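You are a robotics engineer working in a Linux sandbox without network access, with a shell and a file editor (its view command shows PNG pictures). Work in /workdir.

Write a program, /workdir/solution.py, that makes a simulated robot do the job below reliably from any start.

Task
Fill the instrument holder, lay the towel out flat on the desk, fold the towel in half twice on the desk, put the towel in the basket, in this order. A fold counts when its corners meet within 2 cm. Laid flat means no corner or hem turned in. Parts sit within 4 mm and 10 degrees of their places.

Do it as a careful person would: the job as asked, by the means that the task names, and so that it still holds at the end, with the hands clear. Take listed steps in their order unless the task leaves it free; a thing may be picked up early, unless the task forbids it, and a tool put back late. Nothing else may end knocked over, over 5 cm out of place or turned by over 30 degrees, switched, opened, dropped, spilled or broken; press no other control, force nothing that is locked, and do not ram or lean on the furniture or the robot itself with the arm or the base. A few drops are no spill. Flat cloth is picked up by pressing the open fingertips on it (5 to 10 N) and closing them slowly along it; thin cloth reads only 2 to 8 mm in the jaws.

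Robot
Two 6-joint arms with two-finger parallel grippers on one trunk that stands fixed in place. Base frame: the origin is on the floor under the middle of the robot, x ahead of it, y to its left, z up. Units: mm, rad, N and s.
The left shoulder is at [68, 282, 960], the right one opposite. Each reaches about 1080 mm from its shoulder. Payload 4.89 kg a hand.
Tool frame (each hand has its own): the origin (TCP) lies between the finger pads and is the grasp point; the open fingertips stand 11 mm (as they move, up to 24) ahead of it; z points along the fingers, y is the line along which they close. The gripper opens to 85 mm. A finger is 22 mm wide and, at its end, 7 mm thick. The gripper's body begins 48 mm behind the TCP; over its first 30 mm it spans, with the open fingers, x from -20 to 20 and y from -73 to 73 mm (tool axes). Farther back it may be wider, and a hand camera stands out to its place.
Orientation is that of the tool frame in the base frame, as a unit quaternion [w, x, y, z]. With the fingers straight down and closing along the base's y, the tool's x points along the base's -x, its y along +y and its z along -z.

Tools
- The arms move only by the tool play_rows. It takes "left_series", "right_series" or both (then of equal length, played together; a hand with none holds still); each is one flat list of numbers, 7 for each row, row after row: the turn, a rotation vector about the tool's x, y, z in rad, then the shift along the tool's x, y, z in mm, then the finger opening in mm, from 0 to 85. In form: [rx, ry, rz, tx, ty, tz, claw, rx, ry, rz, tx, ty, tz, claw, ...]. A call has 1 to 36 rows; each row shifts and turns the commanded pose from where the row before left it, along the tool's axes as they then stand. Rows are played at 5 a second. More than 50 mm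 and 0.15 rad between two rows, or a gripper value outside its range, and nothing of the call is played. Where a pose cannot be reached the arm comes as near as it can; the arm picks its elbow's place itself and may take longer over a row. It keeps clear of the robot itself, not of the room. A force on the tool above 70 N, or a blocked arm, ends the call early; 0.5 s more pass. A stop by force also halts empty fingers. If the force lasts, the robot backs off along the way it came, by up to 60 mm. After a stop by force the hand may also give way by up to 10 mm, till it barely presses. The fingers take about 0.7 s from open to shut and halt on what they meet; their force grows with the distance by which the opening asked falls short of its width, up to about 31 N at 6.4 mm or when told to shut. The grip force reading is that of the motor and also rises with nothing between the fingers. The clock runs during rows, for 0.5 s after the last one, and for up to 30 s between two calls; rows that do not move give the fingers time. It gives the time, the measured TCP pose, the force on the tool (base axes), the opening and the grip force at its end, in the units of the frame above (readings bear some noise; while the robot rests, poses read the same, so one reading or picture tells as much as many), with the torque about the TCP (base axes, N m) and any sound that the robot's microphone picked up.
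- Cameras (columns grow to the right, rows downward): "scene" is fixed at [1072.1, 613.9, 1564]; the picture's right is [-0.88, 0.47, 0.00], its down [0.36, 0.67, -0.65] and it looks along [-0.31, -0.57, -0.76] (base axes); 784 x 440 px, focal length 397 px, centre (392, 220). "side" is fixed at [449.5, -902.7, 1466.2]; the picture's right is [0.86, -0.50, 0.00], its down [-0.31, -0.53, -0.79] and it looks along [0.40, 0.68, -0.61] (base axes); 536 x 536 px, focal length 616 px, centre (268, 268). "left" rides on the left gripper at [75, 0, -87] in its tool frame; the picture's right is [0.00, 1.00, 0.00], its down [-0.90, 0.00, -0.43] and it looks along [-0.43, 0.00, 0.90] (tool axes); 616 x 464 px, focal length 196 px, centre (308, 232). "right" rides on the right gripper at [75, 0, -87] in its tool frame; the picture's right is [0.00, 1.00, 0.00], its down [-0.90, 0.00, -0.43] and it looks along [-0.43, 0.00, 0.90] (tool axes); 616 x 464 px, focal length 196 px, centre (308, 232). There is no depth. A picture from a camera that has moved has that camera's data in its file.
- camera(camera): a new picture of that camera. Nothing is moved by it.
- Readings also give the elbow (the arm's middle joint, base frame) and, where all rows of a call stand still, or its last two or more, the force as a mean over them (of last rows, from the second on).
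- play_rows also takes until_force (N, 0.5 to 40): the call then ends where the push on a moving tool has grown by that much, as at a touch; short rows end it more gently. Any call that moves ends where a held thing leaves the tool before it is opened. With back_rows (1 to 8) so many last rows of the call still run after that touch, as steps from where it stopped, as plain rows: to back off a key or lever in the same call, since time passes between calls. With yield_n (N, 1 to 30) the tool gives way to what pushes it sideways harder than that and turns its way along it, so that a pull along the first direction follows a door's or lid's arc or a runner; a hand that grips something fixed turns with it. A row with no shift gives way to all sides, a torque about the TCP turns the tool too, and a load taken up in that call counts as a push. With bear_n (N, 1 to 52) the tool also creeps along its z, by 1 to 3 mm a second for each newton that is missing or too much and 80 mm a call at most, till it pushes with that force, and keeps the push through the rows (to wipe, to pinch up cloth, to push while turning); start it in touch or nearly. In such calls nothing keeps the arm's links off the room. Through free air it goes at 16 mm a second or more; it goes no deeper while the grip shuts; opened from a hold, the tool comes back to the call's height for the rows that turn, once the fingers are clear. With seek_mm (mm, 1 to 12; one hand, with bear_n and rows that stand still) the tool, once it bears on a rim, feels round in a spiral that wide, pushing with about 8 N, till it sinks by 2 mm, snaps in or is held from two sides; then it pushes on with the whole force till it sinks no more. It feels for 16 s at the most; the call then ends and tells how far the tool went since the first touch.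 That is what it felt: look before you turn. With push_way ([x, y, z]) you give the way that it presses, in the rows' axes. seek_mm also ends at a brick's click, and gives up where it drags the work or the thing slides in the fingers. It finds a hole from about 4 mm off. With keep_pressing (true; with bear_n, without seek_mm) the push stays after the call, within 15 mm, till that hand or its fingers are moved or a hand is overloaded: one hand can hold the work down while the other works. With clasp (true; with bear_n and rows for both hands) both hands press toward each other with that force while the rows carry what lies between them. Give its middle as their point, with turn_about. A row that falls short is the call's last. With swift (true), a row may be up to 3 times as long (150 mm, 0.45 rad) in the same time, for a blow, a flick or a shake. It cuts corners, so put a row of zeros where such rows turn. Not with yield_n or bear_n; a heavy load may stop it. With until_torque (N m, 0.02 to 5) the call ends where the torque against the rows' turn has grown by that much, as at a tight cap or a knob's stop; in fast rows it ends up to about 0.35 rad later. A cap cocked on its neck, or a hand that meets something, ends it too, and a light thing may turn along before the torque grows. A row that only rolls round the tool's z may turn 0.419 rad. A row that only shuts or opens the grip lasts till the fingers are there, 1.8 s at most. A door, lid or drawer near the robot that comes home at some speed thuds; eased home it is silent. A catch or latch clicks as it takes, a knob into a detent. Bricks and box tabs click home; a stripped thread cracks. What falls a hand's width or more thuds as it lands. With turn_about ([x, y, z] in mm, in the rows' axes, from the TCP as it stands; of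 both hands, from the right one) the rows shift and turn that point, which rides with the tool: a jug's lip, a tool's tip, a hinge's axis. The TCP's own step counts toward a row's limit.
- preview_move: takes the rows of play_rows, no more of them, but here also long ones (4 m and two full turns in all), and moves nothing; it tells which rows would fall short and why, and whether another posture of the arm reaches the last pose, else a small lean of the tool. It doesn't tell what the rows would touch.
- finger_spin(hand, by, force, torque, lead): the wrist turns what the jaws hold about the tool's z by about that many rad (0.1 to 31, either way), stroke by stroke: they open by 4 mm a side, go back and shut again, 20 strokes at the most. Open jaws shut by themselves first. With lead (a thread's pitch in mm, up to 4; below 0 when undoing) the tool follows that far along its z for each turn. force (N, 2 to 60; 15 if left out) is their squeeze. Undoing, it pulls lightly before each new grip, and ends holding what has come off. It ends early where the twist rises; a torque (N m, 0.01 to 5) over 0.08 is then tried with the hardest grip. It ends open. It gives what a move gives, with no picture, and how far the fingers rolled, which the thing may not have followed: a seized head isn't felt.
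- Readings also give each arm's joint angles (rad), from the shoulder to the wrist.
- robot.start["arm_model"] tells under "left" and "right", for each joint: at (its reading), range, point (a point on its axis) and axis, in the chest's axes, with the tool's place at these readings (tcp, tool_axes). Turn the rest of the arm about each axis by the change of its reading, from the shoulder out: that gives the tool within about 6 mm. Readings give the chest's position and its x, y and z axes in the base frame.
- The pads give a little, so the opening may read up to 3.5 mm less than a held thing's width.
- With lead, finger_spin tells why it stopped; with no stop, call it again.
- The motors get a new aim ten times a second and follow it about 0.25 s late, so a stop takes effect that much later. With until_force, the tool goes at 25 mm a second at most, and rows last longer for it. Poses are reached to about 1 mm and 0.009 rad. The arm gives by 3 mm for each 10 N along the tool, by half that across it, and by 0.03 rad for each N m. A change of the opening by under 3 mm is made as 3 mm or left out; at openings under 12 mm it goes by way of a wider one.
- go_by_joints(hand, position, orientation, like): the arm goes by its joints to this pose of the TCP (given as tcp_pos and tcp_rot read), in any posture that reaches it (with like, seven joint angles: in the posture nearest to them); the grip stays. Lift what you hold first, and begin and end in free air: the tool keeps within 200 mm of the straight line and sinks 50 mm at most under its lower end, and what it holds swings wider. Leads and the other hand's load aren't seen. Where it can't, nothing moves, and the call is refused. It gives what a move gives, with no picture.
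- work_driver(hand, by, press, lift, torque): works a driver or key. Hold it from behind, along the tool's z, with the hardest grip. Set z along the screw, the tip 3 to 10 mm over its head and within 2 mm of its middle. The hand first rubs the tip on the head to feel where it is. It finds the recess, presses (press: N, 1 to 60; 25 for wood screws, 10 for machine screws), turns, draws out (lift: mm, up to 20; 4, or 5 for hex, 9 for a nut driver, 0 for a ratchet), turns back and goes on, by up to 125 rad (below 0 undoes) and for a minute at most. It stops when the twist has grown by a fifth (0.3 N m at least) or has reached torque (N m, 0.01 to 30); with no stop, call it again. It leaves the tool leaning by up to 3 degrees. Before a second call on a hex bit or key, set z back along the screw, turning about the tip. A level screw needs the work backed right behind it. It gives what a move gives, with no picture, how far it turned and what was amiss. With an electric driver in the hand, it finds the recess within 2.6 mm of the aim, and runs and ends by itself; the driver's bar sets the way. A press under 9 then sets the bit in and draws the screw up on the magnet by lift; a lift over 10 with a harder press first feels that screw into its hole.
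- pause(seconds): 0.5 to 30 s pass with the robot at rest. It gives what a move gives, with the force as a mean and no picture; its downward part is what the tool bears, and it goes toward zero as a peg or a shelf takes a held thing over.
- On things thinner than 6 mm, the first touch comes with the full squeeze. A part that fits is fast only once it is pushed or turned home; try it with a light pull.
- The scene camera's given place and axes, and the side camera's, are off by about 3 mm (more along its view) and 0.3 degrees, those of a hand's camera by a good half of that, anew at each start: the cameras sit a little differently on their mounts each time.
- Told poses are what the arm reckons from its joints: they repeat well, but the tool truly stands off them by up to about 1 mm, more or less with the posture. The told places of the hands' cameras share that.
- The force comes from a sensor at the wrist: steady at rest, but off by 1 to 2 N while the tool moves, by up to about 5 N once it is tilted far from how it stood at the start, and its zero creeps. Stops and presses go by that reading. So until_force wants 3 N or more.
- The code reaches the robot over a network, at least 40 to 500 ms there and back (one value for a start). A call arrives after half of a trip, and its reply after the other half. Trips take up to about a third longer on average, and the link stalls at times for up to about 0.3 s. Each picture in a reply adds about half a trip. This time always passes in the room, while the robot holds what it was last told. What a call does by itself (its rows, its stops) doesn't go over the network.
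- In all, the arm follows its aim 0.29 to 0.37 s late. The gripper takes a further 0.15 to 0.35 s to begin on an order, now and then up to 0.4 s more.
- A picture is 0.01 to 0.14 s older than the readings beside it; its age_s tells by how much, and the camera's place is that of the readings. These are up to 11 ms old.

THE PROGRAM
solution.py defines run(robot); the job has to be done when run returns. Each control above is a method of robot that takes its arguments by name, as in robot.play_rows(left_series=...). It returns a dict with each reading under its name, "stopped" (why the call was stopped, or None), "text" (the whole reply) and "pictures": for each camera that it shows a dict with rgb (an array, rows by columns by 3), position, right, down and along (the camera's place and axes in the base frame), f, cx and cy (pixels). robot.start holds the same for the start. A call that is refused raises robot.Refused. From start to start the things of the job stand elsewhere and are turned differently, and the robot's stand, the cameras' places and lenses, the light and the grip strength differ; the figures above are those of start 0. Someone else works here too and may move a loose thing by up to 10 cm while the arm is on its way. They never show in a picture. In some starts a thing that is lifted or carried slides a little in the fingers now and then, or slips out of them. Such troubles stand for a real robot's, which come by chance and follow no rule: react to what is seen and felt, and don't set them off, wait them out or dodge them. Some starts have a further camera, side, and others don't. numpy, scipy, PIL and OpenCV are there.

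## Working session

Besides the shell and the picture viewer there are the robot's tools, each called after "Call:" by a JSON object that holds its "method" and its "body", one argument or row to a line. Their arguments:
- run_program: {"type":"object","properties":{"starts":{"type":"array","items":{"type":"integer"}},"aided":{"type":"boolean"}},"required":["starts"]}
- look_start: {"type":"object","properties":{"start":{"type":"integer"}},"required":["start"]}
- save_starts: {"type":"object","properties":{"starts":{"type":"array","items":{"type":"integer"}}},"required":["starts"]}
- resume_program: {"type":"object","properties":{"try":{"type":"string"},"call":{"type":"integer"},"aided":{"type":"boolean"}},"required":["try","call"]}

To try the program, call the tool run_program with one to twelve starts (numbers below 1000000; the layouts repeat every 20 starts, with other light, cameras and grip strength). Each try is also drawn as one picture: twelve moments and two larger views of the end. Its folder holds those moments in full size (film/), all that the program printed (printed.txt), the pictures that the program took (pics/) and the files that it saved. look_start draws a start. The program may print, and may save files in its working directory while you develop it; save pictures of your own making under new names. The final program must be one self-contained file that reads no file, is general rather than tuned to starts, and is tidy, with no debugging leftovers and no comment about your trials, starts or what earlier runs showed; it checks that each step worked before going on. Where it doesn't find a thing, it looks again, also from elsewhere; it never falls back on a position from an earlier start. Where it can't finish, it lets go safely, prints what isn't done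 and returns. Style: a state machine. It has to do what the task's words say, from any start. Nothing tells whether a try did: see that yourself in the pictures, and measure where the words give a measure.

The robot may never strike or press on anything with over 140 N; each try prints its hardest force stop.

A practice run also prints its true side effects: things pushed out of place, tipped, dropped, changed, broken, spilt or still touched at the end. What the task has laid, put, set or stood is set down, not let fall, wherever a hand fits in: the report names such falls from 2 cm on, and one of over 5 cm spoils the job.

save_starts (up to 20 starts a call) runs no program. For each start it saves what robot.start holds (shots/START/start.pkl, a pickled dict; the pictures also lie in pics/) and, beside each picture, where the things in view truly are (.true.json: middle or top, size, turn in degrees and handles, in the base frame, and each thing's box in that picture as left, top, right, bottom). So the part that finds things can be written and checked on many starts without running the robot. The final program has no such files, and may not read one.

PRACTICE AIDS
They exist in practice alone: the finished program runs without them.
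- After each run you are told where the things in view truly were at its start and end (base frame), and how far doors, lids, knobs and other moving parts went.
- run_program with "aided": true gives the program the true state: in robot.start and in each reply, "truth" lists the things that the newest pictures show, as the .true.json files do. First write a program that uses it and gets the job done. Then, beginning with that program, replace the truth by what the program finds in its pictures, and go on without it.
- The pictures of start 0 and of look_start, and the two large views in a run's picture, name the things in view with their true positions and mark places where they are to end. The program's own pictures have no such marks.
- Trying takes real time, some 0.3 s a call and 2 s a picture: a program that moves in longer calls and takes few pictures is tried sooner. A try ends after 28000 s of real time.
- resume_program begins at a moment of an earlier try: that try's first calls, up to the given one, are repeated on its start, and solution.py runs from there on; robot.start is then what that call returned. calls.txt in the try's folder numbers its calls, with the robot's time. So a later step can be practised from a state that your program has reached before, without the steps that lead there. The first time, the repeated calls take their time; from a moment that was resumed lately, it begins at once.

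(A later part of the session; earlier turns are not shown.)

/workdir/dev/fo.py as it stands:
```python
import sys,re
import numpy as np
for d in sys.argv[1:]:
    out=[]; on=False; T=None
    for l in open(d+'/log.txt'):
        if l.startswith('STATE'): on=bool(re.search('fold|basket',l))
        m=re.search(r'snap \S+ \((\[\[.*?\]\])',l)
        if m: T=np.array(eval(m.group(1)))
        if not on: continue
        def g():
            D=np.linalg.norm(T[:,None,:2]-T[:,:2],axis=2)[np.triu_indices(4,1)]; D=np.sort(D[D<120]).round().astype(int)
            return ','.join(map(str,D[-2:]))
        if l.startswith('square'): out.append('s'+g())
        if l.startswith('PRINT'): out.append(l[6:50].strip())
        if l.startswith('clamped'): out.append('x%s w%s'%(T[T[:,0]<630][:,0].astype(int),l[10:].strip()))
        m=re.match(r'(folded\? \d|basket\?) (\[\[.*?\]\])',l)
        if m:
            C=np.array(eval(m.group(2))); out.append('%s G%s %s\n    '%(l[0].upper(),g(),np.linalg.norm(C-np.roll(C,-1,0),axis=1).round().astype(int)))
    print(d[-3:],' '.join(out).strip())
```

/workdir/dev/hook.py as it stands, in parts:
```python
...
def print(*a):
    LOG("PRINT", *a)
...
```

```bash
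cd /workdir; sed -n 433,490p runs/021_start65/log.txt | cut -c1-250
```

```text
  #260 play_ t=608.4 rt=1243 4  R [982.8, -345.8, 778.9] F[0.0, 0.5, -0.1] w4.1 
  #261 play_ t=609.8 rt=1253 2  R [982.7, -345.9, 779.6] F[-0.23, -0.21, 0.32] w40.0 
  #262 play_ t=611.6 rt=1262 6  R [982.4, -346.6, 850.3] F[-0.1, -0.7, -0.6] w76.0 
STATE take neighbour 0 611.6
  #263 play_ t=614.9 rt=1279 13  R [665.0, -145.0, 960.6] F[-0.58, -0.33, 0.06] w84.8 
  #264 snap s061_right ([[778.0, -269.0, 743.0], [982.0, -309.0, 759.0], [711.0, -43.0, 743.0], [766.0, 90.0, 819.0]], 0.43, 840.0)
neighbour [([777.0, -270.0], 1.0, 385), ([709.0, -43.0], 0.91, 166), ([1004.0, -317.0], 0.28, 497), ([1003.0, -254.0], 0.11, 443)]
  #265 play_ t=616.7 rt=1290 5  L [773.6, 115.0, 895.1] F[-0.9, -0.4, -0.4] w5.6 
  #266 play_ t=618.3 rt=1297 5  R [664.3, -145.4, 959.2] F[-0.24, -0.42, -0.01] w84.8 
  #267 snap s062_right ([[772.0, -256.0, 743.0], [975.0, -299.0, 760.0], [708.0, -13.0, 743.0], [780.0, 91.0, 863.0]], 0.41, 885.0)
neighbour [([770.0, -256.0], 1.0, 372), ([705.0, -13.0], 0.86, 139), ([996.0, -307.0], 0.29, 484), ([997.0, -244.0], 0.12, 431), ([958.0, -298.0], 0.05, 458)]
  #268 play_ t=620.1 rt=1307 5  L [788.1, 114.9, 940.7] F[-0.2, 0.5, -0.5] w5.6 
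corner right [ 770.2 -256.3] 1.0 46.27 0.0
  #269 play_ t=623.3 rt=1322 10  R [782.1, -243.6, 804.6] F[0.1, -0.5, -0.1] w54.0 
  #270 play_ t=626.1 rt=1334 13 {'until_force': 4} R [782.0, -243.7, 762.9] F[0.2, -0.6, 2.1] w54.0 stopped in row 11 (right hand): the force on the tool changed by as much as was asked; the commanded pose now lies on the row's line, as far along as 
  #271 play_ t=634.0 rt=1362 7 {'bear_n': 6} R [782.5, -243.1, 766.5] F[-1.5, 0.68, 6.09] w1.3 
pinched right 1.3 [ 782.5 -243.1  766.5]
STATE take tail 4 634.0
  #272 play_ t=637.1 rt=1374 12  L [664.3, 78.6, 788.9] F[-0.4, 0.3, 0.0] w5.6 R [663.7, -207.7, 786.8] F[0.4, -0.6, -0.1] w0.8 
  #273 play_ t=638.7 rt=1378 2  L [664.3, 78.6, 788.9] F[-0.43, 0.35, -0.24] w39.6 
  #274 play_ t=640.5 rt=1381 6  L [664.4, 78.9, 858.7] F[-0.4, 0.4, -0.5] w76.9 
  #275 play_ t=643.4 rt=1384 11  L [684.1, 331.7, 1004.0] F[-0.53, 0.54, 0.02] w76.9 
  #276 play_ t=644.9 rt=1385 4  R [694.6, -201.7, 936.4] F[0.2, -0.5, -0.7] w0.8 
  #277 play_ t=646.7 rt=1387 6  R [753.5, -248.5, 1094.5] F[-0.4, -0.1, -0.2] w0.8 
  #278 play_ t=652.5 rt=1393 26  R [692.0, 161.4, 1318.8] F[-1.2, -1.61, -0.07] w0.8 
  #279 play_ t=658.4 rt=1398 26  R [705.6, -280.7, 976.0] F[0.2, -0.7, -0.2] w0.8 
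  #280 play_ t=661.5 rt=1401 11  L [704.3, 20.3, 959.9] F[-0.17, -0.26, -0.06] w85.3 
  #281 snap s063_left ([[756.0, -219.0, 743.0], [959.0, -274.0, 758.0], [727.0, 65.0, 743.0], [677.0, 54.0, 762.0]], 0.42, 787.0)
corner left [770.6 105.6] 0.76 -101.17 0.0
  #282 play_ t=664.5 rt=1404 8  L [767.3, 88.7, 804.3] F[-0.7, 0.3, -0.2] w54.5 
  #283 play_ t=667.0 rt=1408 12 {'until_force': 4} L [768.0, 88.4, 764.8] F[-1.2, -0.3, 2.4] w54.5 stopped in row 10 (left hand): the force on the tool changed by as much as was asked; the commanded pose now lies on the row's line, as far along as th
  #284 play_ t=670.7 rt=1418 7 {'bear_n': 6} L [767.8, 88.7, 768.3] F[-0.12, 0.05, 6.98] w7.6 
pinched left 7.6 [767.8  88.7 768.3]
STATE lay diagonal 4 670.7
  #285 play_ t=672.7 rt=1424 7  L [741.0, 87.9, 958.1] F[-0.8, 0.4, -1.1] w7.1 R [684.5, -284.0, 960.3] F[0.3, -0.7, -0.4] w0.8 
  #286 play_ t=676.6 rt=1434 16  L [488.6, 83.4, 1164.8] F[-0.74, 0.07, -0.67] w7.1 R [488.4, -314.8, 1164.0] F[-0.21, -0.63, -0.2] w0.8 
  #287 play_ t=682.1 rt=1450 24 {'until_force': 4} L [488.4, 153.1, 1164.9] F[-0.3, 0.2, -0.9] w7.1 R [487.7, -384.7, 1164.4] F[0.3, 0.0, -0.4] w0.8 
spread 537.83 [-0.3  0.2 -0.9] [ 0.3  0.  -0.4] 7.1 0.8
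STATE take tail 5 682.1
  #288 play_ t=685.5 rt=1461 14  L [664.5, 104.7, 789.0] F[-1.0, 0.2, 0.0] w7.1 R [663.9, -294.2, 790.2] F[-0.1, -0.9, -0.1] w0.8 
  #289 play_ t=687.2 rt=1466 2  L [664.6, 104.7, 789.0] F[-0.71, 0.3, 0.02] w40.5 
  #290 play_ t=689.0 rt=1469 6  L [664.2, 104.8, 858.9] F[-0.6, 0.2, -0.4] w76.4 
  #291 play_ t=691.5 rt=1471 9  L [684.3, 331.3, 1004.8] F[-0.67, 0.43, 0.01] w76.4 
  #292 play_ t=692.9 rt=1473 4  R [695.1, -262.8, 940.2] F[0.2, -0.4, -0.9] w0.8 
  #293 play_ t=694.8 rt=1475 6  R [753.6, -248.9, 1094.7] F[0.0, -0.5, -0.4] w0.8 
  #294 play_ t=700.6 rt=1480 26  R [694.6, 161.8, 1317.9] F[-1.2, -1.49, 0.09] w0.8 
  #295 play_ t=706.5 rt=1486 26  R [704.3, -281.1, 976.5] F[0.3, 0.1, -0.8] w0.8 
  #296 play_ t=709.7 rt=1488 11  L [703.2, 20.0, 959.2] F[-0.37, -0.38, 0.03] w85.3 
  #297 snap s064_left ([[530.0, 43.0, 3.0], [586.0, 147.0, 3.0], [453.0, 83.0, 8.0], [489.0, 167.0, 5.0]], 0.26, 57.0)
PRINT take tail: the towel is not in view
STATE recover towel 0 709.7
  #298 play_ t=710.9 rt=1490 2  L [703.1, 20.2, 959.2] F[-0.59, 0.3, -0.2] w85.3 
  #299 play_ t=712.7 rt=1492 6  L [703.0, 20.1, 1019.2] F[-0.3, 0.2, -0.6] w85.3 
  #300 play_ t=714.4 rt=1493 2  R [704.3, -280.9, 976.6] F[0.17, -0.4, -0.2] w30.0 
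  #301 play_ t=716.2 rt=1495 6  R [703.6, -281.3, 1036.9] F[-0.2, -0.5, -0.6] w65.9 
STATE find basket 1 716.2
  #302 play_ t=719.4 rt=1498 13  R [830.7, -479.9, 1038.8] F[0.2, -0.52, -0.14] w65.9 
  #303 snap s065_right ([[530.0, 43.0, 3.0], [586.0, 147.0, 3.0], [453.0, 83.0, 8.0], [489.0, 167.0, 5.0]], 0.26, 57.0)
```

```bash
cd /workdir; grep -n "STATE take neighbour 0" -A42 runs/021_start54/log.txt | cut -c1-330
```

```text
331:STATE take neighbour 0 508.5
332-  #198 play_ t=514.8 rt=1097 27  R [662.9, -144.3, 960.6] F[-0.13, 0.66, -0.01] w85.2 
333-  #199 snap s047_right ([[822.0, -266.0, 743.0], [982.0, -338.0, 755.0], [832.0, -5.0, 743.0], [757.0, 132.0, 839.0]], 0.4, 839.0)
334-neighbour [([825.0, -266.0], 0.81, 388), ([995.0, -346.0], 0.52, 519), ([1042.0, -274.0], 0.5, 483)]
335-  #200 play_ t=517.0 rt=1104 5  L [770.5, 115.6, 894.0] F[-0.4, -0.8, -0.1] w4.1 
336-  #201 play_ t=519.0 rt=1108 5  R [662.6, -145.3, 958.9] F[0.06, 0.6, 0.3] w85.2 
337-  #202 snap s048_right ([[819.0, -258.0, 743.0], [979.0, -330.0, 755.0], [824.0, 13.0, 743.0], [771.0, 133.0, 883.0]], 0.38, 883.0)
338-neighbour [([821.0, -258.0], 0.79, 379), ([1038.0, -265.0], 0.54, 473), ([991.0, -336.0], 0.52, 509), ([936.0, -63.0], 0.0, 253)]
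339-  #203 play_ t=521.2 rt=1115 5  L [786.3, 115.2, 939.4] F[-0.5, -0.2, -0.1] w4.1 
340-corner right [ 821.2 -258.2] 0.79 44.3 0.0
341-  #204 play_ t=524.7 rt=1124 10  R [832.7, -246.4, 803.3] F[-0.4, 0.9, 0.3] w54.1 
342-  #205 play_ t=527.5 rt=1131 12 {'until_force': 4} R [833.4, -246.2, 764.3] F[-0.3, 0.2, 2.2] w54.1 stopped in row 11 (right hand): the force on the tool changed by as much as was asked; the commanded pose now lies on the row's line, as far along as the tool got
343-  #206 play_ t=535.6 rt=1153 7 {'bear_n': 6} R [833.2, -245.5, 767.3] F[-1.81, 0.85, 6.32] w1.5 
344-pinched right 1.5 [ 833.2 -245.5  767.3]
345-STATE take tail 3 535.6
346-  #207 play_ t=537.0 rt=1157 12  L [786.3, 115.2, 939.1] F[-0.6, -0.8, -0.1] w4.1 R [832.9, -246.5, 849.4] F[-0.2, 0.9, -0.7] w0.0 stopped in row 3 (right hand): the held thing left the tool; the commanded pose is now the measured one
347-PRINT take tail: a move ended early: stopped in row 3 (right hand): the held thing left the tool; the commanded pose is now the measured one
348-STATE recover towel 0 537.0
349-  #208 play_ t=538.8 rt=1161 2  R [833.0, -246.5, 849.3] F[-0.28, 0.71, -0.4] w29.9 
350-  #209 play_ t=540.9 rt=1171 6  R [832.4, -246.8, 909.2] F[-0.3, 0.3, -0.4] w66.5 
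351-STATE take tail 4 540.9
352-  #210 play_ t=544.0 rt=1179 11  R [682.3, -499.2, 1004.5] F[-0.45, 0.52, -0.03] w66.5 
353-  #211 play_ t=545.7 rt=1184 4  L [778.8, 54.5, 1089.1] F[-0.1, -0.1, -0.3] w4.1 
354-  #212 play_ t=547.4 rt=1188 4  L [751.8, -30.9, 1094.4] F[0.0, -0.2, 0.0] w4.1 
355-  #213 play_ t=551.7 rt=1201 17  L [691.9, -160.2, 1319.4] F[0.9, -0.73, 0.24] w4.1 
356-  #214 play_ t=557.8 rt=1227 26  L [702.6, 279.4, 972.7] F[-0.8, -0.4, 0.0] w4.1 
357-  #215 play_ t=562.1 rt=1241 15  R [702.8, -20.3, 959.0] F[-0.16, 0.67, 0.16] w85.2 
358-  #216 snap s049_right ([[645.0, 40.0, 743.0], [724.0, -158.0, 754.0], [709.0, 193.0, 743.0], [704.0, 296.0, 961.0]], 0.4, 961.0)
359-corner right [ 725.1 -160.7] 0.98 97.94 0.0
360-  #217 play_ t=565.5 rt=1255 8  R [722.6, -143.6, 803.7] F[0.0, 0.3, 0.2] w54.1 
361-  #218 play_ t=568.4 rt=1266 12 {'until_force': 4} R [723.1, -143.8, 763.5] F[-0.3, 0.6, 2.7] w54.4 stopped in row 11 (right hand): the force on the tool changed by as much as was asked; the commanded pose now lies on the row's line, as far along as the tool got
362-  #219 play_ t=572.3 rt=1281 7 {'bear_n': 6} R [722.7, -142.8, 766.7] F[-1.0, 0.25, 6.77] w4.4 
363-pinched right 4.4 [ 722.7 -142.8  766.7]
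364-STATE lay diagonal 3 572.3
365-  #220 play_ t=574.6 rt=1291 7  L [681.2, 261.4, 959.2] F[0.1, -0.2, 0.6] w4.1 R [699.3, -163.2, 957.0] F[-0.2, 0.7, -0.8] w4.1 
366-  #221 play_ t=579.1 rt=1307 18  L [487.2, 106.2, 1163.4] F[-0.37, -0.63, 0.12] w4.1 R [488.3, -332.9, 1165.3] F[-0.16, 0.91, -0.5] w4.1 
367-  #222 play_ t=583.5 rt=1321 17 {'until_force': 4} L [487.1, 155.3, 1163.7] F[-0.7, -1.8, 0.3] w4.1 R [488.2, -382.4, 1165.3] F[0.1, 2.4, -0.2] w4.1 
368-spread 537.53 [-0.7 -1.8  0.3] [ 0.1  2.4 -0.2] 4.1 4.1
369-  #223 play_ t=586.6 rt=1330 11  L [485.5, 155.6, 833.9] F[0.35, -1.92, 0.26] w4.1 R [487.9, -383.9, 834.3] F[0.54, 1.4, -0.43] w4.1 
370-  #224 play_ t=591.9 rt=1348 22  L [757.0, 116.3, 849.4] F[-0.2, -1.7, 0.2] w4.1 R [989.9, -368.6, 834.7] F[-1.3, 1.7, -0.2] w4.1 
371-  #225 play_ t=593.6 rt=1353 4  R [980.4, -343.2, 779.7] F[0.0, 0.5, 0.3] w4.1 
372-  #226 play_ t=595.5 rt=1358 2  R [980.5, -343.0, 779.5] F[-0.18, 0.65, 0.3] w40.0 
373-  #227 play_ t=597.6 rt=1363 6  R [980.5, -343.2, 849.1] F[-0.6, 0.7, 0.0] w76.0 
```

```bash
cd /workdir; python3 dev/pics.py '^(neighbour|flat\?)' 6 2 540,-400,1120,200 runs/021_start51; grep -E "^(neighbour|flat\?|corner|spread)" runs/021_start51/log.txt | cut -c1-200
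```

```text
corner right [ 633.3 -292.4] 0.15 31.87 0.0
corner left [790.4 144.9] 0.52 -93.46 0.0
spread 538.76 [ 0.  -0.8 -0.5] [-0.1  0.9 -0.4] 3.5 3.1
neighbour [([670.0, -101.0], 1.0, 231), ([748.0, -291.0], 1.0, 405)]
corner right [ 669.5 -100.7] 1.0 20.02 0.0
spread 242.97 [-0.2 -1.7 -0.5] [ 0.6  1.3 -0.3] 3.5 3.9
flat? [[620.0, -237.0], [1031.0, -250.0], [1120.0, 2.0], [626.0, -42.0]] [ 38.7  30.3 -46.1 102.7] [ 1.2  0.8 33.2  0.8] 36.7 0.7
corner right [ 619.  -237.6] 1.0 41.54 0.0
corner left [793.6 148.8] 0.46 -122.85 0.0
spread 538.3 [-0.5 -0.7 -0.4] [ 0.6  0.  -0.9] 3.5 3.9
neighbour [([658.0, -94.0], 1.0, 231), ([751.0, -289.0], 1.0, 403)]
corner right [658.4 -94.3] 1.0 17.24 0.0
spread 255.16 [ 0.  -1.8 -0.5] [-0.2  1.8 -0.8] 3.5 3.9
flat? [[628.0, -224.0], [1036.0, -253.0], [1134.0, -14.0], [643.0, -30.0]] [ 40.6  39.6 -41.2 103.4] [ 1.  13.4 15.3  0.8] 47.29 0.7
corner right [ 627.3 -224. ] 1.0 39.2 0.0
corner left [755.7 144.1] 1.0 -110.6 0.0
spread 539.13 [-0.1 -0.9 -0.3] [-0.4  0.7 -0.4] 3.9 3.5
neighbour [([660.0, -98.0], 1.0, 235), ([757.0, -289.0], 1.0, 405)]
corner right [660.  -97.7] 1.0 16.14 0.0
spread 241.27 [ 0.  -2.8 -0.4] [ 0.1  2.9 -2.1] 3.9 3.9
flat? [[619.0, -259.0], [1027.0, -251.0], [1097.0, -7.0], [621.0, -16.0]] [ 41.8  44.7 -25.7  55.3] [ 0.9  2.9 17.1  4.6] 34.87 0.75
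corner right [ 618.2 -259.6] 1.0 45.0 0.0
corner left [806.2 118.2] 1.0 -137.6 0.0
spread 537.84 [ 0.6 -0.7 -0.5] [-0.3  1.  -1.6] 3.5 3.1
neighbour [([653.0, -89.0], 1.0, 230), ([753.0, -289.0], 1.0, 405)]
corner right [653.1 -88.8] 1.0 15.21 0.0
spread 255.23 [ 0.1 -2.6 -0.7] [-0.3  2.7 -1.8] 3.1 3.9
flat? [[622.0, -203.0], [1036.0, -272.0], [1198.0, 55.0], [651.0, -12.0]] [  31.   -67.3 -101.8  104.4] [  1.3   6.4 106.1   5.9] 66.58 0.68
corner right [ 621.6 -202.6] 1.0 35.07 0.0
corner left [806.4 122.1] 0.31 -130.15 0.0
spread 537.2 [ 0.2  0.1 -0.9] [-0.4  0.3 -1.8] 3.5 3.5
neighbour [([655.0, -82.0], 1.0, 224), ([754.0, -286.0], 1.0, 402)]
corner right [655.2 -82.4] 1.0 14.05 0.0
spread 255.71 [ 0.1 -3.  -1.2] [-0.4  3.2 -1.7] 3.1 3.9
flat? [[615.0, -213.0], [1038.0, -260.0], [1100.0, 29.0], [639.0, -20.0]] [ 24.8   2.2 -13.4 102.6] [1.5 4.1 7.6 2.7] 45.98 0.7
corner right [ 615.2 -213.3] 1.0 36.74 0.0
corner left [752.9 119.8] 0.46 -68.97 0.0
spread 537.5 [-0.1 -1.1 -1.3] [-0.3  1.2 -1.2] 7.0 3.5
neighbour [([648.0, -94.0], 1.0, 233), ([758.0, -247.0], 1.0, 359)]
corner right [647.7 -94.2] 1.0 22.73 0.0
spread 255.66 [ 0.1 -2.  -1.2] [-0.9  2.5 -1.7] 6.6 3.9
flat? [[618.0, -211.0], [1026.0, -256.0], [1081.0, 37.0], [666.0, 60.0]] [39.8  0.2 34.5 22.5] [1.3 3.  7.4 3.8] 25.61 0.86
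spread 244.57 [ 0.2 -2.1 -1.4] [-0.3  2.5 -1.1] 3.5 2.3
```

View /workdir/v/a.png

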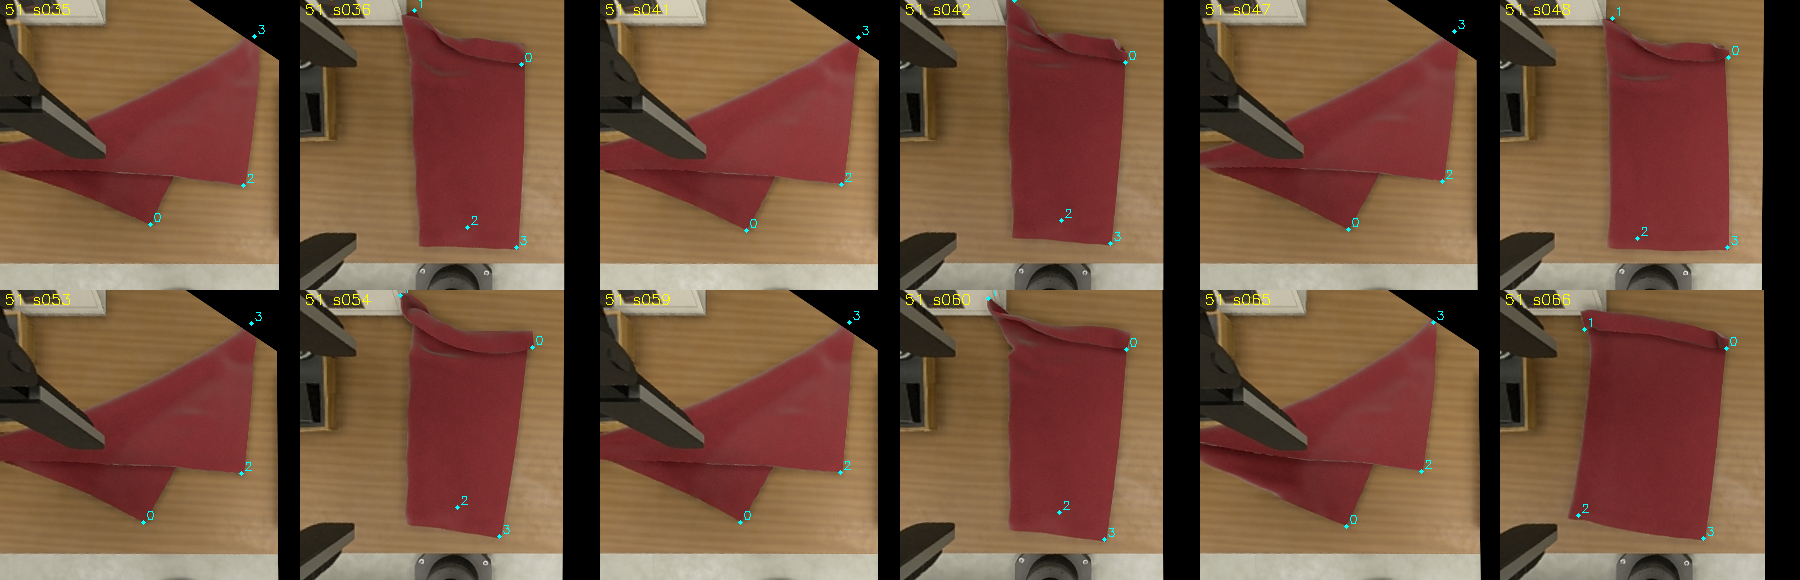

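```bash
cd /workdir; python3 dev/pics.py '^(basket\?)' 5 1.0 620,-610,960,-300 runs/021_*; python3 dev/fo.py runs/021_*
```

```text
t41 s s s x[578 576] w[2.7, 2.7] F G3,4 [228 298 226 304]
     s3,4 s4,5 s4,4 x[575 573] w[5.7, 5.1] F G9,9 [145 231 143 235]
     s9,9 s13,13 s13,14 s13,14 x[576 578 572 574] w[10.0] B G38,42 [229 136 252 126]
     Done: the holder is filled and the folded to
t43 s s x[581 578] w[2.9, 2.9] F G1,4 [230 301 229 305]
     s1,4 s1,4 s1,4 s1,3 x[576 577] w[5.3, 4.8] F G9,16 [143 232 153 234]
     s9,16 s13,17 s14,19 x[573 575 576 578] w[9.7] B G30,42 [227 135 255 134]
     Done: the holder is filled and the folded to
t48 s s s x[577 579] w[2.6, 2.3] F G1,4 [228 298 228 303]
     s1,4 s2,3 s1,3 s2,3 x[574 577] w[5.3, 5.0] F G8,12 [144 233 152 232]
     s8,12 s11,16 s11,17 s11,17 x[573 573 578 574] w[9.2] B G13,18 [230 142 231 156]
     Done: the holder is filled and the folded to
t49 s s s x[580 581] w[2.9, 2.9] F G2,4 [228 295 228 302]
     s2,4 s3,4 s3,4 s3,4 x[577 579] w[5.1, 5.1] F G10,11 [144 230 141 233]
     s10,11 s15,17 s14,16 s15,17 x[574 576 579 578] w[10.1] B G36,44 [222 132 255 129]
     Done: the holder is filled and the folded to
t51 
t52 s s s x[576 575] w[2.9, 2.9] F G2,4 [227 298 226 302]
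     s2,4 s3,5 s2,3 x[577 579] w[4.8, 4.8] F G8,9 [142 230 142 235]
     s8,9 s13,15 s12,15 s13,16 x[571 574 574 575] w[9.1] B G28,31 [227 137 249 141]
     Done: the holder is filled and the folded to
t53 s s s x[582 581] w[2.7, 2.3] F G3,4 [227 295 228 302]
     s3,4 s3,4 s2,3 s3,3 x[578 580] w[4.8, 4.4] F G11,11 [142 230 142 233]
     s11,11 s15,17 s14,16 s14,16 x[575 575 577 578] w[9.2] B G50,52 [231 138 213 145]
     Done: the holder is filled and the folded to
t54 s s s x[578 576] w[2.7, 2.4] F G4,4 [230 297 232 305]
     s4,4 s3,4 s3,4 x[579 575] w[4.8, 4.8] F G9,12 [145 233 153 237]
     s9,12 s10,16 s10,15 s10,15 x[575 571 572 572] w[9.5] B G11,14 [238 139 223 161]
     Done: the holder is filled and the folded to
t56 s s x[577 579] w[2.7, 2.7] F G1,2 [227 294 225 301]
     s1,2 s2,3 s2,3 s3,4 x[574 574] w[5.7, 5.1] F G12,15 [142 230 152 233]
     s12,15 s10,18 s10,17 s10,17 x[576 571 570 570] w[10.0] B G13,16 [235 135 225 154]
     Done: the holder is filled and the folded to
t58 s s x[578 579] w[2.8, 2.8] F G2,6 [227 299 228 305]
     s2,6 s2,5 s2,6 x[579 578] w[4.5, 4.5] F G6,8 [141 232 141 236]
     s6,8 s11,14 s11,14 s11,14 x[576 575 574 574] w[9.2] B G14,15 [231 139 231 149]
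     Done: the holder is filled and the folded to
t65 find basket: row 1 steps farther than a row Gave up at 'take corner'. Not done: lay the
t67 s s x[579 578] w[2.3, 2.3] F G1,3 [228 296 228 305]
     s1,3 s1,3 s2,4 x[579 581] w[4.4, 4.4] F G6,12 [146 232 150 234]
     s6,12 s12,15 s11,15 s11,15 x[573 576 576 579] w[8.8] B G37,47 [232 134 237 138]
     Done: the holder is filled and the folded to
```

View /workdir/v/a.png

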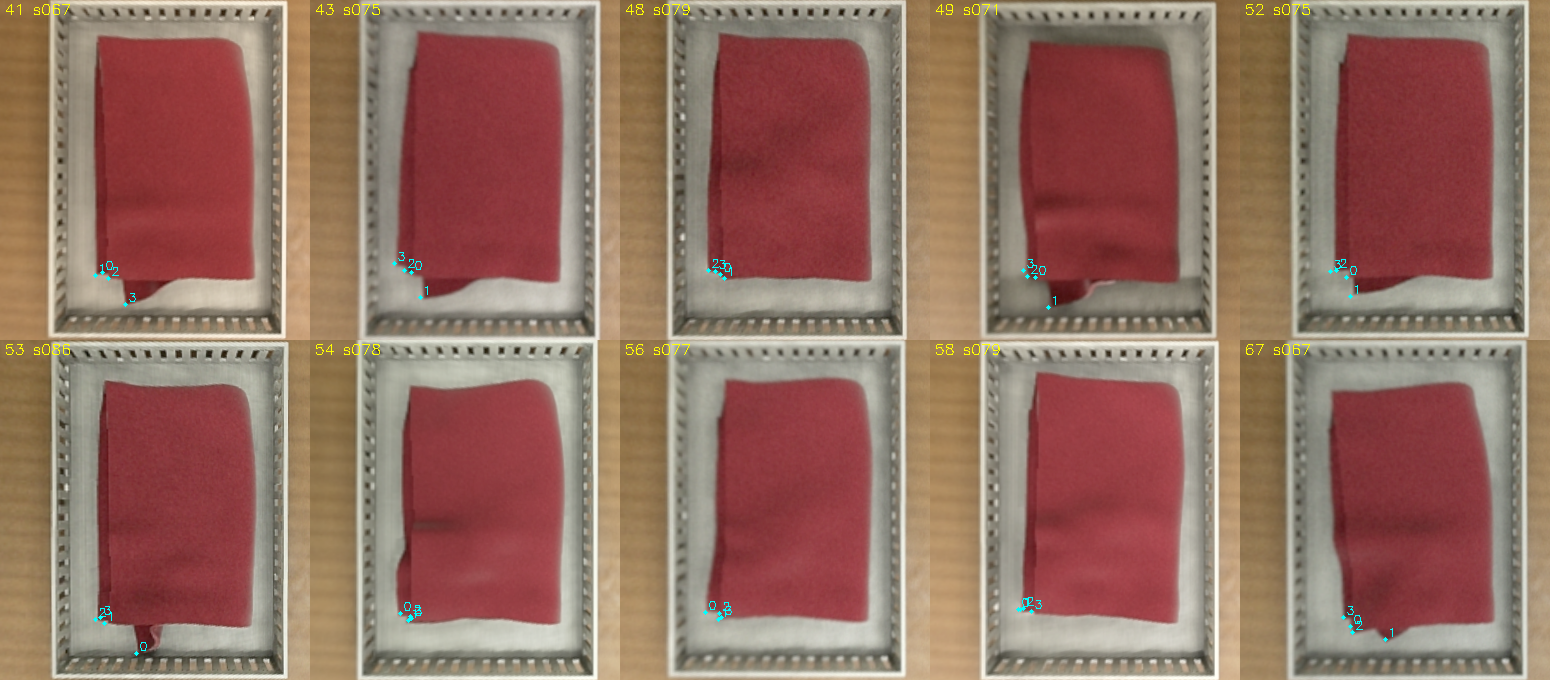

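```bash
cd /workdir; cat > dev/lay.py <<'E'
"""offsets of the four corners by layer (bottom first, relative to the 2nd) after fold 2, before basket, in basket"""
import sys,re
import numpy as np
acc={}
for d in sys.argv[1:]:
    T=None; out=[]; order=None
    for l in open(d+'/log.txt'):
        m=re.search(r'snap \S+ \((\[\[.*?\]\])',l)
        if m: T=np.array(eval(m.group(1)))
        for k in ('folded? 4','before basket','basket?'):
            if l.startswith(k):
                if k=='folded? 4': order=T[:,2].argsort()
                R=(T[order]-T[order][1])[[0,2,3],:2]; acc.setdefault(k,[]).append(R)
                g=np.linalg.norm(T[:,None,:2]-T[:,:2],axis=2).max(); g3=np.linalg.norm(T[:,None]-T,axis=2).max()
                out.append(k[:3]+' '+' '.join('%3d,%3d'%tuple(r) for r in R)+' g%2d/%2d'%(g,g3))
    print(d[-3:],' | '.join(out))
for k,v in acc.items(): print(k,np.median(v,0).tolist())
E
python3 dev/lay.py runs/021_*; sed -n '/^class Basket/,/^def /p' src/30_rigid.py; sed -n '/^def spot_basket/,/^def /p' src/30_rigid.py
```

```text
t41 fol   2,  3   1, -2  -7,  3 g 9/21 | bef  -2,  3   2,  1  -4,-11 g14/22 | bas -30,-24   2,  3   0,-10 g41/42
t43 fol   3,  0   9, -3  -6,  1 g15/19 | bef  -1,  3   2,  7  -3,-11 g18/22 | bas -25,-16   9,  8   2,-10 g41/41
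t48 fol   0,  1   6, -4  -6, -1 g12/24 | bef  -1,  0   4,  5  -1,-11 g16/25 | bas  -5, -4   4,  4  -2,-13 g18/22
t49 fol   2,  4  -2,  1  -9,  4 g11/19 | bef  -3,  3  -1, -2  -5,-14 g17/24 | bas -28,-22   9,  1   4,-11 g43/43
t51 
t52 fol   3,  1   2, -1  -6,  0 g 9/21 | bef   0,  4   1,  0  -3,-12 g16/23 | bas -24,-14   3,  2  -2,-13 g31/32
t53 fol   1,  3   1, -1 -10,  0 g11/27 | bef  -3,  2  -1, -1  -3,-14 g16/29 | bas -34,-36   2,  2   4,-11 g52/53
t54 fol   2,  1   9, -3  -3, -1 g12/22 | bef   1,  3   4,  9   1, -6 g15/29 | bas   1,  0   8,  7   7, -7 g14/24
t56 fol   2,  0  10, -6  -4, -1 g14/19 | bef  -1,  2   5,  8  -1, -8 g17/23 | bas   3,  1  10,  9   7, -7 g16/23
t58 fol   4,  2   2,  0  -4,  1 g 8/20 | bef  -1,  4   1,  1  -1,-10 g14/23 | bas  -2,  0   3, -1   2,-14 g14/26
t65 
t67 fol   0,  1   5, -3  -6,  1 g11/18 | bef   0,  0   3,  3  -3,-11 g15/20 | bas -10,-31  15,  9  13, -2 g47/47
folded? 4 [[2.0, 1.0], [3.5, -2.5], [-6.0, 0.5]]
before basket [[-1.0, 3.0], [2.0, 2.0], [-3.0, -11.0]]
basket? [[-17.0, -15.0], [6.0, 3.5], [3.0, -10.5]]
class Basket:
    size, top, floor = (300, 210), 40.0, 4.0
    shape = Shape(prism(box_outline(*size), top))


def find_edges(view, model, seen_as, reach):
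def spot_basket(views, grid, desk_z):
    """The pose of the white basket on the wooden desk, and how well its edges agree."""
    white, red = (grid.colour(views, name, desk_z + Basket.top) for name in ("grey", "towel"))
    best = (-np.inf, None)
    for yaw in np.radians(np.arange(-90, 90, 4)):
        body, halo = (stencil([box_outline(*np.add(Basket.size, more))], yaw, grid.step, 220)
                      for more in (0, 40))
        score = correlate(white + 0.7 * red, body) - correlate(white, halo - body)
        if score.max() > best[0]:
            best = score.max(), upright(grid.xy.reshape(-1, 2)[score.argmax()], desk_z, yaw)
    place, agreement = fit_pose(views, Basket.shape, best[1])
    return place, agreement * (best[0] > 0.35)


def spot_edge(views, desk_z):
```

```bash
cd /workdir; cat src/50_holder.py
```

```text
# ------------------------------------------------------------------- filling the holder

class Grasp:
    """The hand's pose in the part's frame, and the part's turns at which it is taken and set down."""

    def __init__(self, hold, width, opening, taken, seated):
        self.hold, self.width, self.opening, self.taken, self.seated = hold, width, opening, taken, seated


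class HolderWork:
    """The states in which the left hand sets the instruments into the holder."""
    # Offsets along the tool's x and y at which a pocket is tried, from the middle outwards.
    search = [(0, 0), (0, 0), (1.8, 0), (-1.8, 0), (0, 1.6), (0, -1.6), (3.4, 0), (-3.4, 0), (0, 0)]
    depth = Holder.foam - Holder.floor

    def __init__(self, rig, desk):
        self.rig, self.desk, self.arm = rig, desk, rig.arms["left"]
        self.number = self.kind = self.grasp = None
        self.held = None   # the part's pose in the tool frame
        self.felt = set()  # numbers of the parts that were felt to stand on their pocket's floor

    def within_reach(self, place, hold):
        """The hand's pose for a part at this place; at the limit of reach the part tilts a little."""
        return self.arm.leaned(place @ hold, 5, pivot=place[:3, 3] + 8 * UP, most=0.2)

    def ease(self, place, hold, hand, space):
        """A score for holding a part so: it wants reach and room, and little turn of the wrist."""
        goal = place @ hold
        spare, roll, lowest = self.arm.posture(goal)
        if spare < -40 or goal[2, 2] > -0.45 or not self.arm.reaches(self.within_reach(place, hold), 4):
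            return -1e3
        points = apply(goal, hand)
        return (space.room(points, 12) - 0.5 * abs(roll) - 10 * abs(goal[2, 1]) + 0.3 * min(spare - 12, 0)
                + min(points[:, 2].min() - self.desk.z, 0) + 0.1 * min(lowest - self.desk.z - 170, 0))

    def plan(self, part):
        """The grasp with the most room both at the part and at its pocket."""
        desk, kind = self.desk, part.kind
        ends = ((part.place, Space(desk.things(but=[part.place]))),
                (Holder.seat(desk.holder, self.number), Space(desk.things(but=[part.place, desk.holder]))))
        best = (-100, None)
        for lean in sorted(np.arange(-0.9, 0.91, 0.15), key=abs):
            if best[0] > 11 - 8 * abs(lean):
                break
            for (yaw, along, width), gap in itertools.product(kind.grips, (24, 12)):
                level = kind.tip_level + 6 * np.cos(lean) + 11 * abs(np.sin(lean))
                hold = pose((along, 0, level), pointing(yaw, lean)) @ pose((0, 0, 6 - fingertip(width)))
                scores = np.array([[self.ease(place @ spin, hold, hand, space) for spin in kind.turns]
                                   for (place, space), more in zip(ends, (gap, 10))
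                                   for hand in [hand_points(min(OPEN, width + more))]])
                score = scores.max(1).min() - 8 * abs(lean) + 0.25 * (gap - 24) - 0.3 * along
                if score > best[0]:
                    best = score, Grasp(hold, width, min(OPEN, width + gap),
                                        *(kind.turns[index] for index in scores.argmax(1)))
        if best[1] is None:
            raise Setback("the %s is out of reach" % kind.name)
        LOG("plan", kind.name, best[0], "lean", np.degrees(np.arccos(-0.999999 * best[1].hold[2, 2])), best[1].width, best[1].opening)  #DBG
        return best[1]

    def refit(self, part):
        """Update the part's pose from a new picture; returns the hand's pose for taking it."""
        place, agreement = fit_pose([self.rig.look("left")], part.kind.shape, part.place,
                                    np.multiply(part.freedom, (1, 1, 0.2, 0.1, 0.1, 0.6)))
        LOG("refit", part.kind.name, (place - part.place)[:2, 3], agreement, "err", ERR(part.kind, place))  #DBG
        if agreement < 0.5:
            raise Setback("the %s is not where it was" % part.kind.name)
        part.place = place
        goal = place @ self.grasp.taken @ self.grasp.hold
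        lowest = apply(goal, hand_points(self.grasp.width))[:, 2].min()
        return shifted(goal, UP * max(self.desk.z + 2 - lowest, 0))

    def pick(self, _):
        """State: take the next part in the order of the card."""
        rig, desk = self.rig, self.desk
        wanted = [(number, part) for number, kind in enumerate(Holder.kinds) if number not in desk.filled
                  for part in desk.loose if part.kind is kind]
        if not wanted:
            return "check holder"
        # A part that lies on the holder goes first, as it may cover a pocket.
        self.number, part = min(wanted, key=lambda pair: (
            not pair[1].freedom[2], pair[0], dist(pair[1].middle, desk.holder[:3, 3])))
        self.kind = part.kind
        self.grasp = grasp = self.plan(part)
        rig.claw["left"] = grasp.opening
        goal = part.place @ grasp.taken @ grasp.hold
        rig.travel({"left": at_height(goal, desk.z + 145)}, desk.z + 145)
        goal = self.refit(part)
        if rig.go("left", at_height(goal, desk.z + 135), goal, until_force=8, still=1):
            raise Setback("the fingers met something on the way to the %s" % part.kind.name)
        rig.go("left", self.refit(part))
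        rig.jaws(["left"], grasp.width - 4, rows=2)
        rig.jaws(["left"], 0.0)
        if not -5 < rig.width("left") - grasp.width < 4:
            raise Setback("the jaws did not close on the %s" % part.kind.name)
        seen = inverse(rig.tool("left")) @ part.place
        self.held = pose(seen[:3, 3] * (1, 0, 1), inverse(grasp.hold))
        desk.loose.remove(part)
        return "place part"

    def over_pocket(self, height):
        """The hand's pose with the held part's foot so high over the floor of its pocket."""
        seat, hold = Holder.seat(self.desk.holder, self.number) @ self.grasp.seated, inverse(self.held)
        return self.within_reach(seat, hold) @ self.held @ pose(height * UP) @ hold

    def carry(self, goal):
        """Take the held part to the goal slowly and low, round the other things where it can."""
        rig, desk = self.rig, self.desk
        load = np.vstack([hand_points(self.grasp.width), apply(self.held, self.kind.shape.points[::3])])
        space = Space(desk.things() + desk.heap)
        start, middle = rig.route("left", goal, 0)[:2]
        best = (np.inf, None)
        for aside in [(0, 0), *circle(60, 8), *circle(130, 8)]:
            via = shifted(middle, at(aside, 0.0))
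            if np.any(aside) and (via[0, 3] < desk.edge + 50 or not self.arm.reaches(via)):
                continue
            way = [blend(a, b, share) for a, b in ((start, via), (via, goal))
                   for share in np.linspace(0, 1, 4 + int(dist(a[:3, 3], b[:3, 3]) / 24))[:-1]] + [goal]
            points = [apply(station, load) for station in way]
            heights = [station[2, 3] + max(space.lift(cloud, 10, 17), desk.z + 25 - cloud[:, 2].min())
                       for station, cloud in zip(way, points)]
            heights = ndimage.maximum_filter1d(heights, 3)
            cost = sum(heights - goal[2, 3] + 20)
            if cost < best[0]:
                best = cost, [at_height(station, z) for station, z in zip(way, heights)]
        rig.go("left", shifted(start, 8 * UP), *best[1], goal, step=26, still=1)

    def aim(self):
        """Look at the holder and at the held part, which may have slid; tells if the holder has moved."""
        view, before = self.rig.look("left"), self.desk.holder
        pads, down = pose(UP * (fingertip(self.grasp.width) - 8)), -view.tool[2, :3]
        in_camera = inverse(view.camera) @ view.tool

        def slid(numbers):
            return pads @ nudge([*(numbers[0] * down + (numbers[1], 0, 0)), 0, numbers[2], 0]) @ inverse(pads)

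        def fit(guess):
            found, agreement = align(
                [view], self.kind.shape, lambda three, _: in_camera @ slid(three + guess) @ self.held,
                (1.5, 0.25, 0.01), reaches=(10, 8, 6, 4, 3, 2, 2))
            return agreement - 0.012 * guess[0] - 0.04 * abs(guess[1]), tuple(found + guess)

        agreement, numbers = fit((0, 0, 0))
        if agreement < 0.66:
            agreement, numbers = max(map(fit, itertools.product((0, 5, 10), (0, 4, -4), (0,))))
        LOG("in hand", self.kind.name, np.multiply(numbers, (1, 1, 57.3)), agreement, "foot", (slid(numbers) @ self.held - self.held)[:3, 3], "err", ERR(self.kind, view.tool @ self.held), ERR(self.kind, view.tool @ slid(numbers) @ self.held))  #DBG
        if agreement > 0.5:
            self.held = slid(numbers) @ self.held
        view.free *= 1 - view.shadow(apply(view.tool @ self.held, self.kind.shape.corners), grow=3)
        self.desk.find_holder([view])
        return dist(before[:3, 3], self.desk.holder[:3, 3]) > 5

    def place(self, _):
        """State: carry the part over its pocket, lower it by feel and let go once it sits."""
        rig = self.rig
        for _ in range(3):
            self.carry(self.over_pocket(self.depth + 14))
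            if not self.aim():
                break
        rim = self.depth  # a part that has slid down in the fingers meets rim and floor sooner
        for offset in self.search:
            aside = at(self.over_pocket(0)[:2, :2] @ offset, 0.0)
            rig.go("left", shifted(self.over_pocket(self.depth + 4), aside), step=8, until_force=5, still=1)
            rig.go("left", shifted(self.over_pocket(-2), aside), step=2, until_force=4)
            above = rig.where("left")[2] - self.over_pocket(0)[2, 3]
            LOG("insert", self.kind.name, offset, above, rig.force("left"))  #DBG
            if rig.width("left") < self.grasp.width - 7:
                raise Setback("the %s slipped out of the fingers" % self.kind.name)
            if above < max(9.5, rim - 8):
                break
            rim = max(rim, above)
            rig.go("left", self.over_pocket(self.depth + 12), step=8, still=1)
            self.aim()
        else:
            raise Setback("the %s does not go into its pocket" % self.kind.name)
        rig.jaws(["left"], min(OPEN, self.grasp.width + 10), still=2)
        rig.go("left", shifted(rig.tool("left"), 35 * UP), step=15)
        if above < 2.5:
            self.felt.add(self.number)
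        if not self.is_home(self.number):
            raise Setback("the %s rests on the rim of its pocket" % self.kind.name)
        self.desk.filled.add(self.number)
        return "pick part"

    def is_home(self, number):
        """Unless it is known, touch the part's top to tell; a part that stands proud is eased in."""
        if number in self.felt:
            return True
        rig, space, hand = self.rig, Space(self.desk.things()), hand_points(0)
        top = apply(Holder.seat(self.desk.holder, number), UP * Holder.kinds[number].shape.height)
        options = [self.arm.leaned(pose(top + fingertip(0) * UP, pointing(yaw)), 8, pivot=top)
                   for yaw in np.arange(-2.4, 1.7, 0.4)]
        goal = max(options, key=lambda option: space.room(apply(option, hand[hand[:, 2] < 0]), 15)
                   - np.linalg.norm(rotvec(inverse(option) @ rig.tool("left"))))
        goal = shifted(goal, (top[2] - apply(goal, hand)[:, 2].min()) * UP)
        rig.claw["left"] = 0.0
        rig.travel({"left": shifted(goal, 18 * UP)}, self.desk.z + 140)
        rig.go("left", shifted(goal, -4 * UP), step=3, until_force=4)
        LOG("proud", number, rig.where("left")[2] - goal[2, 3], "room", space.room(apply(goal, hand[hand[:, 2] < 0])))  #DBG
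        if rig.where("left")[2] - goal[2, 3] > 3:
            rig.go("left", *(shifted(rig.tool("left"), at(aside, 0.0)) for aside in [*circle(4, 12), (0, 0)]),
                   still=5, bear_n=5)
            LOG("proud after easing", number, rig.where("left")[2] - goal[2, 3])  #DBG
        if rig.where("left")[2] - goal[2, 3] <= 3:
            self.felt.add(number)
        rig.go("left", shifted(goal, 35 * UP), step=15)
        return number in self.felt

    def let_go(self, _):
        """State: set down what the hand holds, and lift the hand clear."""
        rig = self.rig
        if rig.claw["left"] == 0:  # a part that got away may have knocked the others
            self.felt.clear()
        if rig.holds("left"):
            rig.go("left", at_height(rig.tool("left"), self.desk.z + 15), step=5, until_force=5)
        rig.jaws(["left"], min(OPEN, rig.width("left") + 14), still=2)
        rig.go("left", at_height(rig.tool("left"), max(rig.where("left")[2], self.desk.z + 160)))
        return "check holder"

    def check(self, attempt):
        """State: see which pockets hold their part, and where the other parts are."""
        desk = self.desk
        views = desk.sweep(attempt)
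        desk.find_holder(views)
        near = desk.circle_holder((1.3, -1.3))
        desk.find_holder(near)
        desk.filled = {number for number in range(len(Holder.kinds))
                       if seated(views[1:2] + near, desk.holder, number)}
        desk.find_parts(views + near, strays=True)
        if len(desk.filled) == len(Holder.kinds):
            desk.filled = set(filter(self.is_home, desk.filled))
            desk.find_parts(views + near, strays=True)
        missing = [kind.name for number, kind in enumerate(Holder.kinds) if number not in desk.filled]
        if missing and not desk.loose:
            raise Setback("not found: " + ", ".join(missing))
        return "pick part" if missing else "find basket"
```

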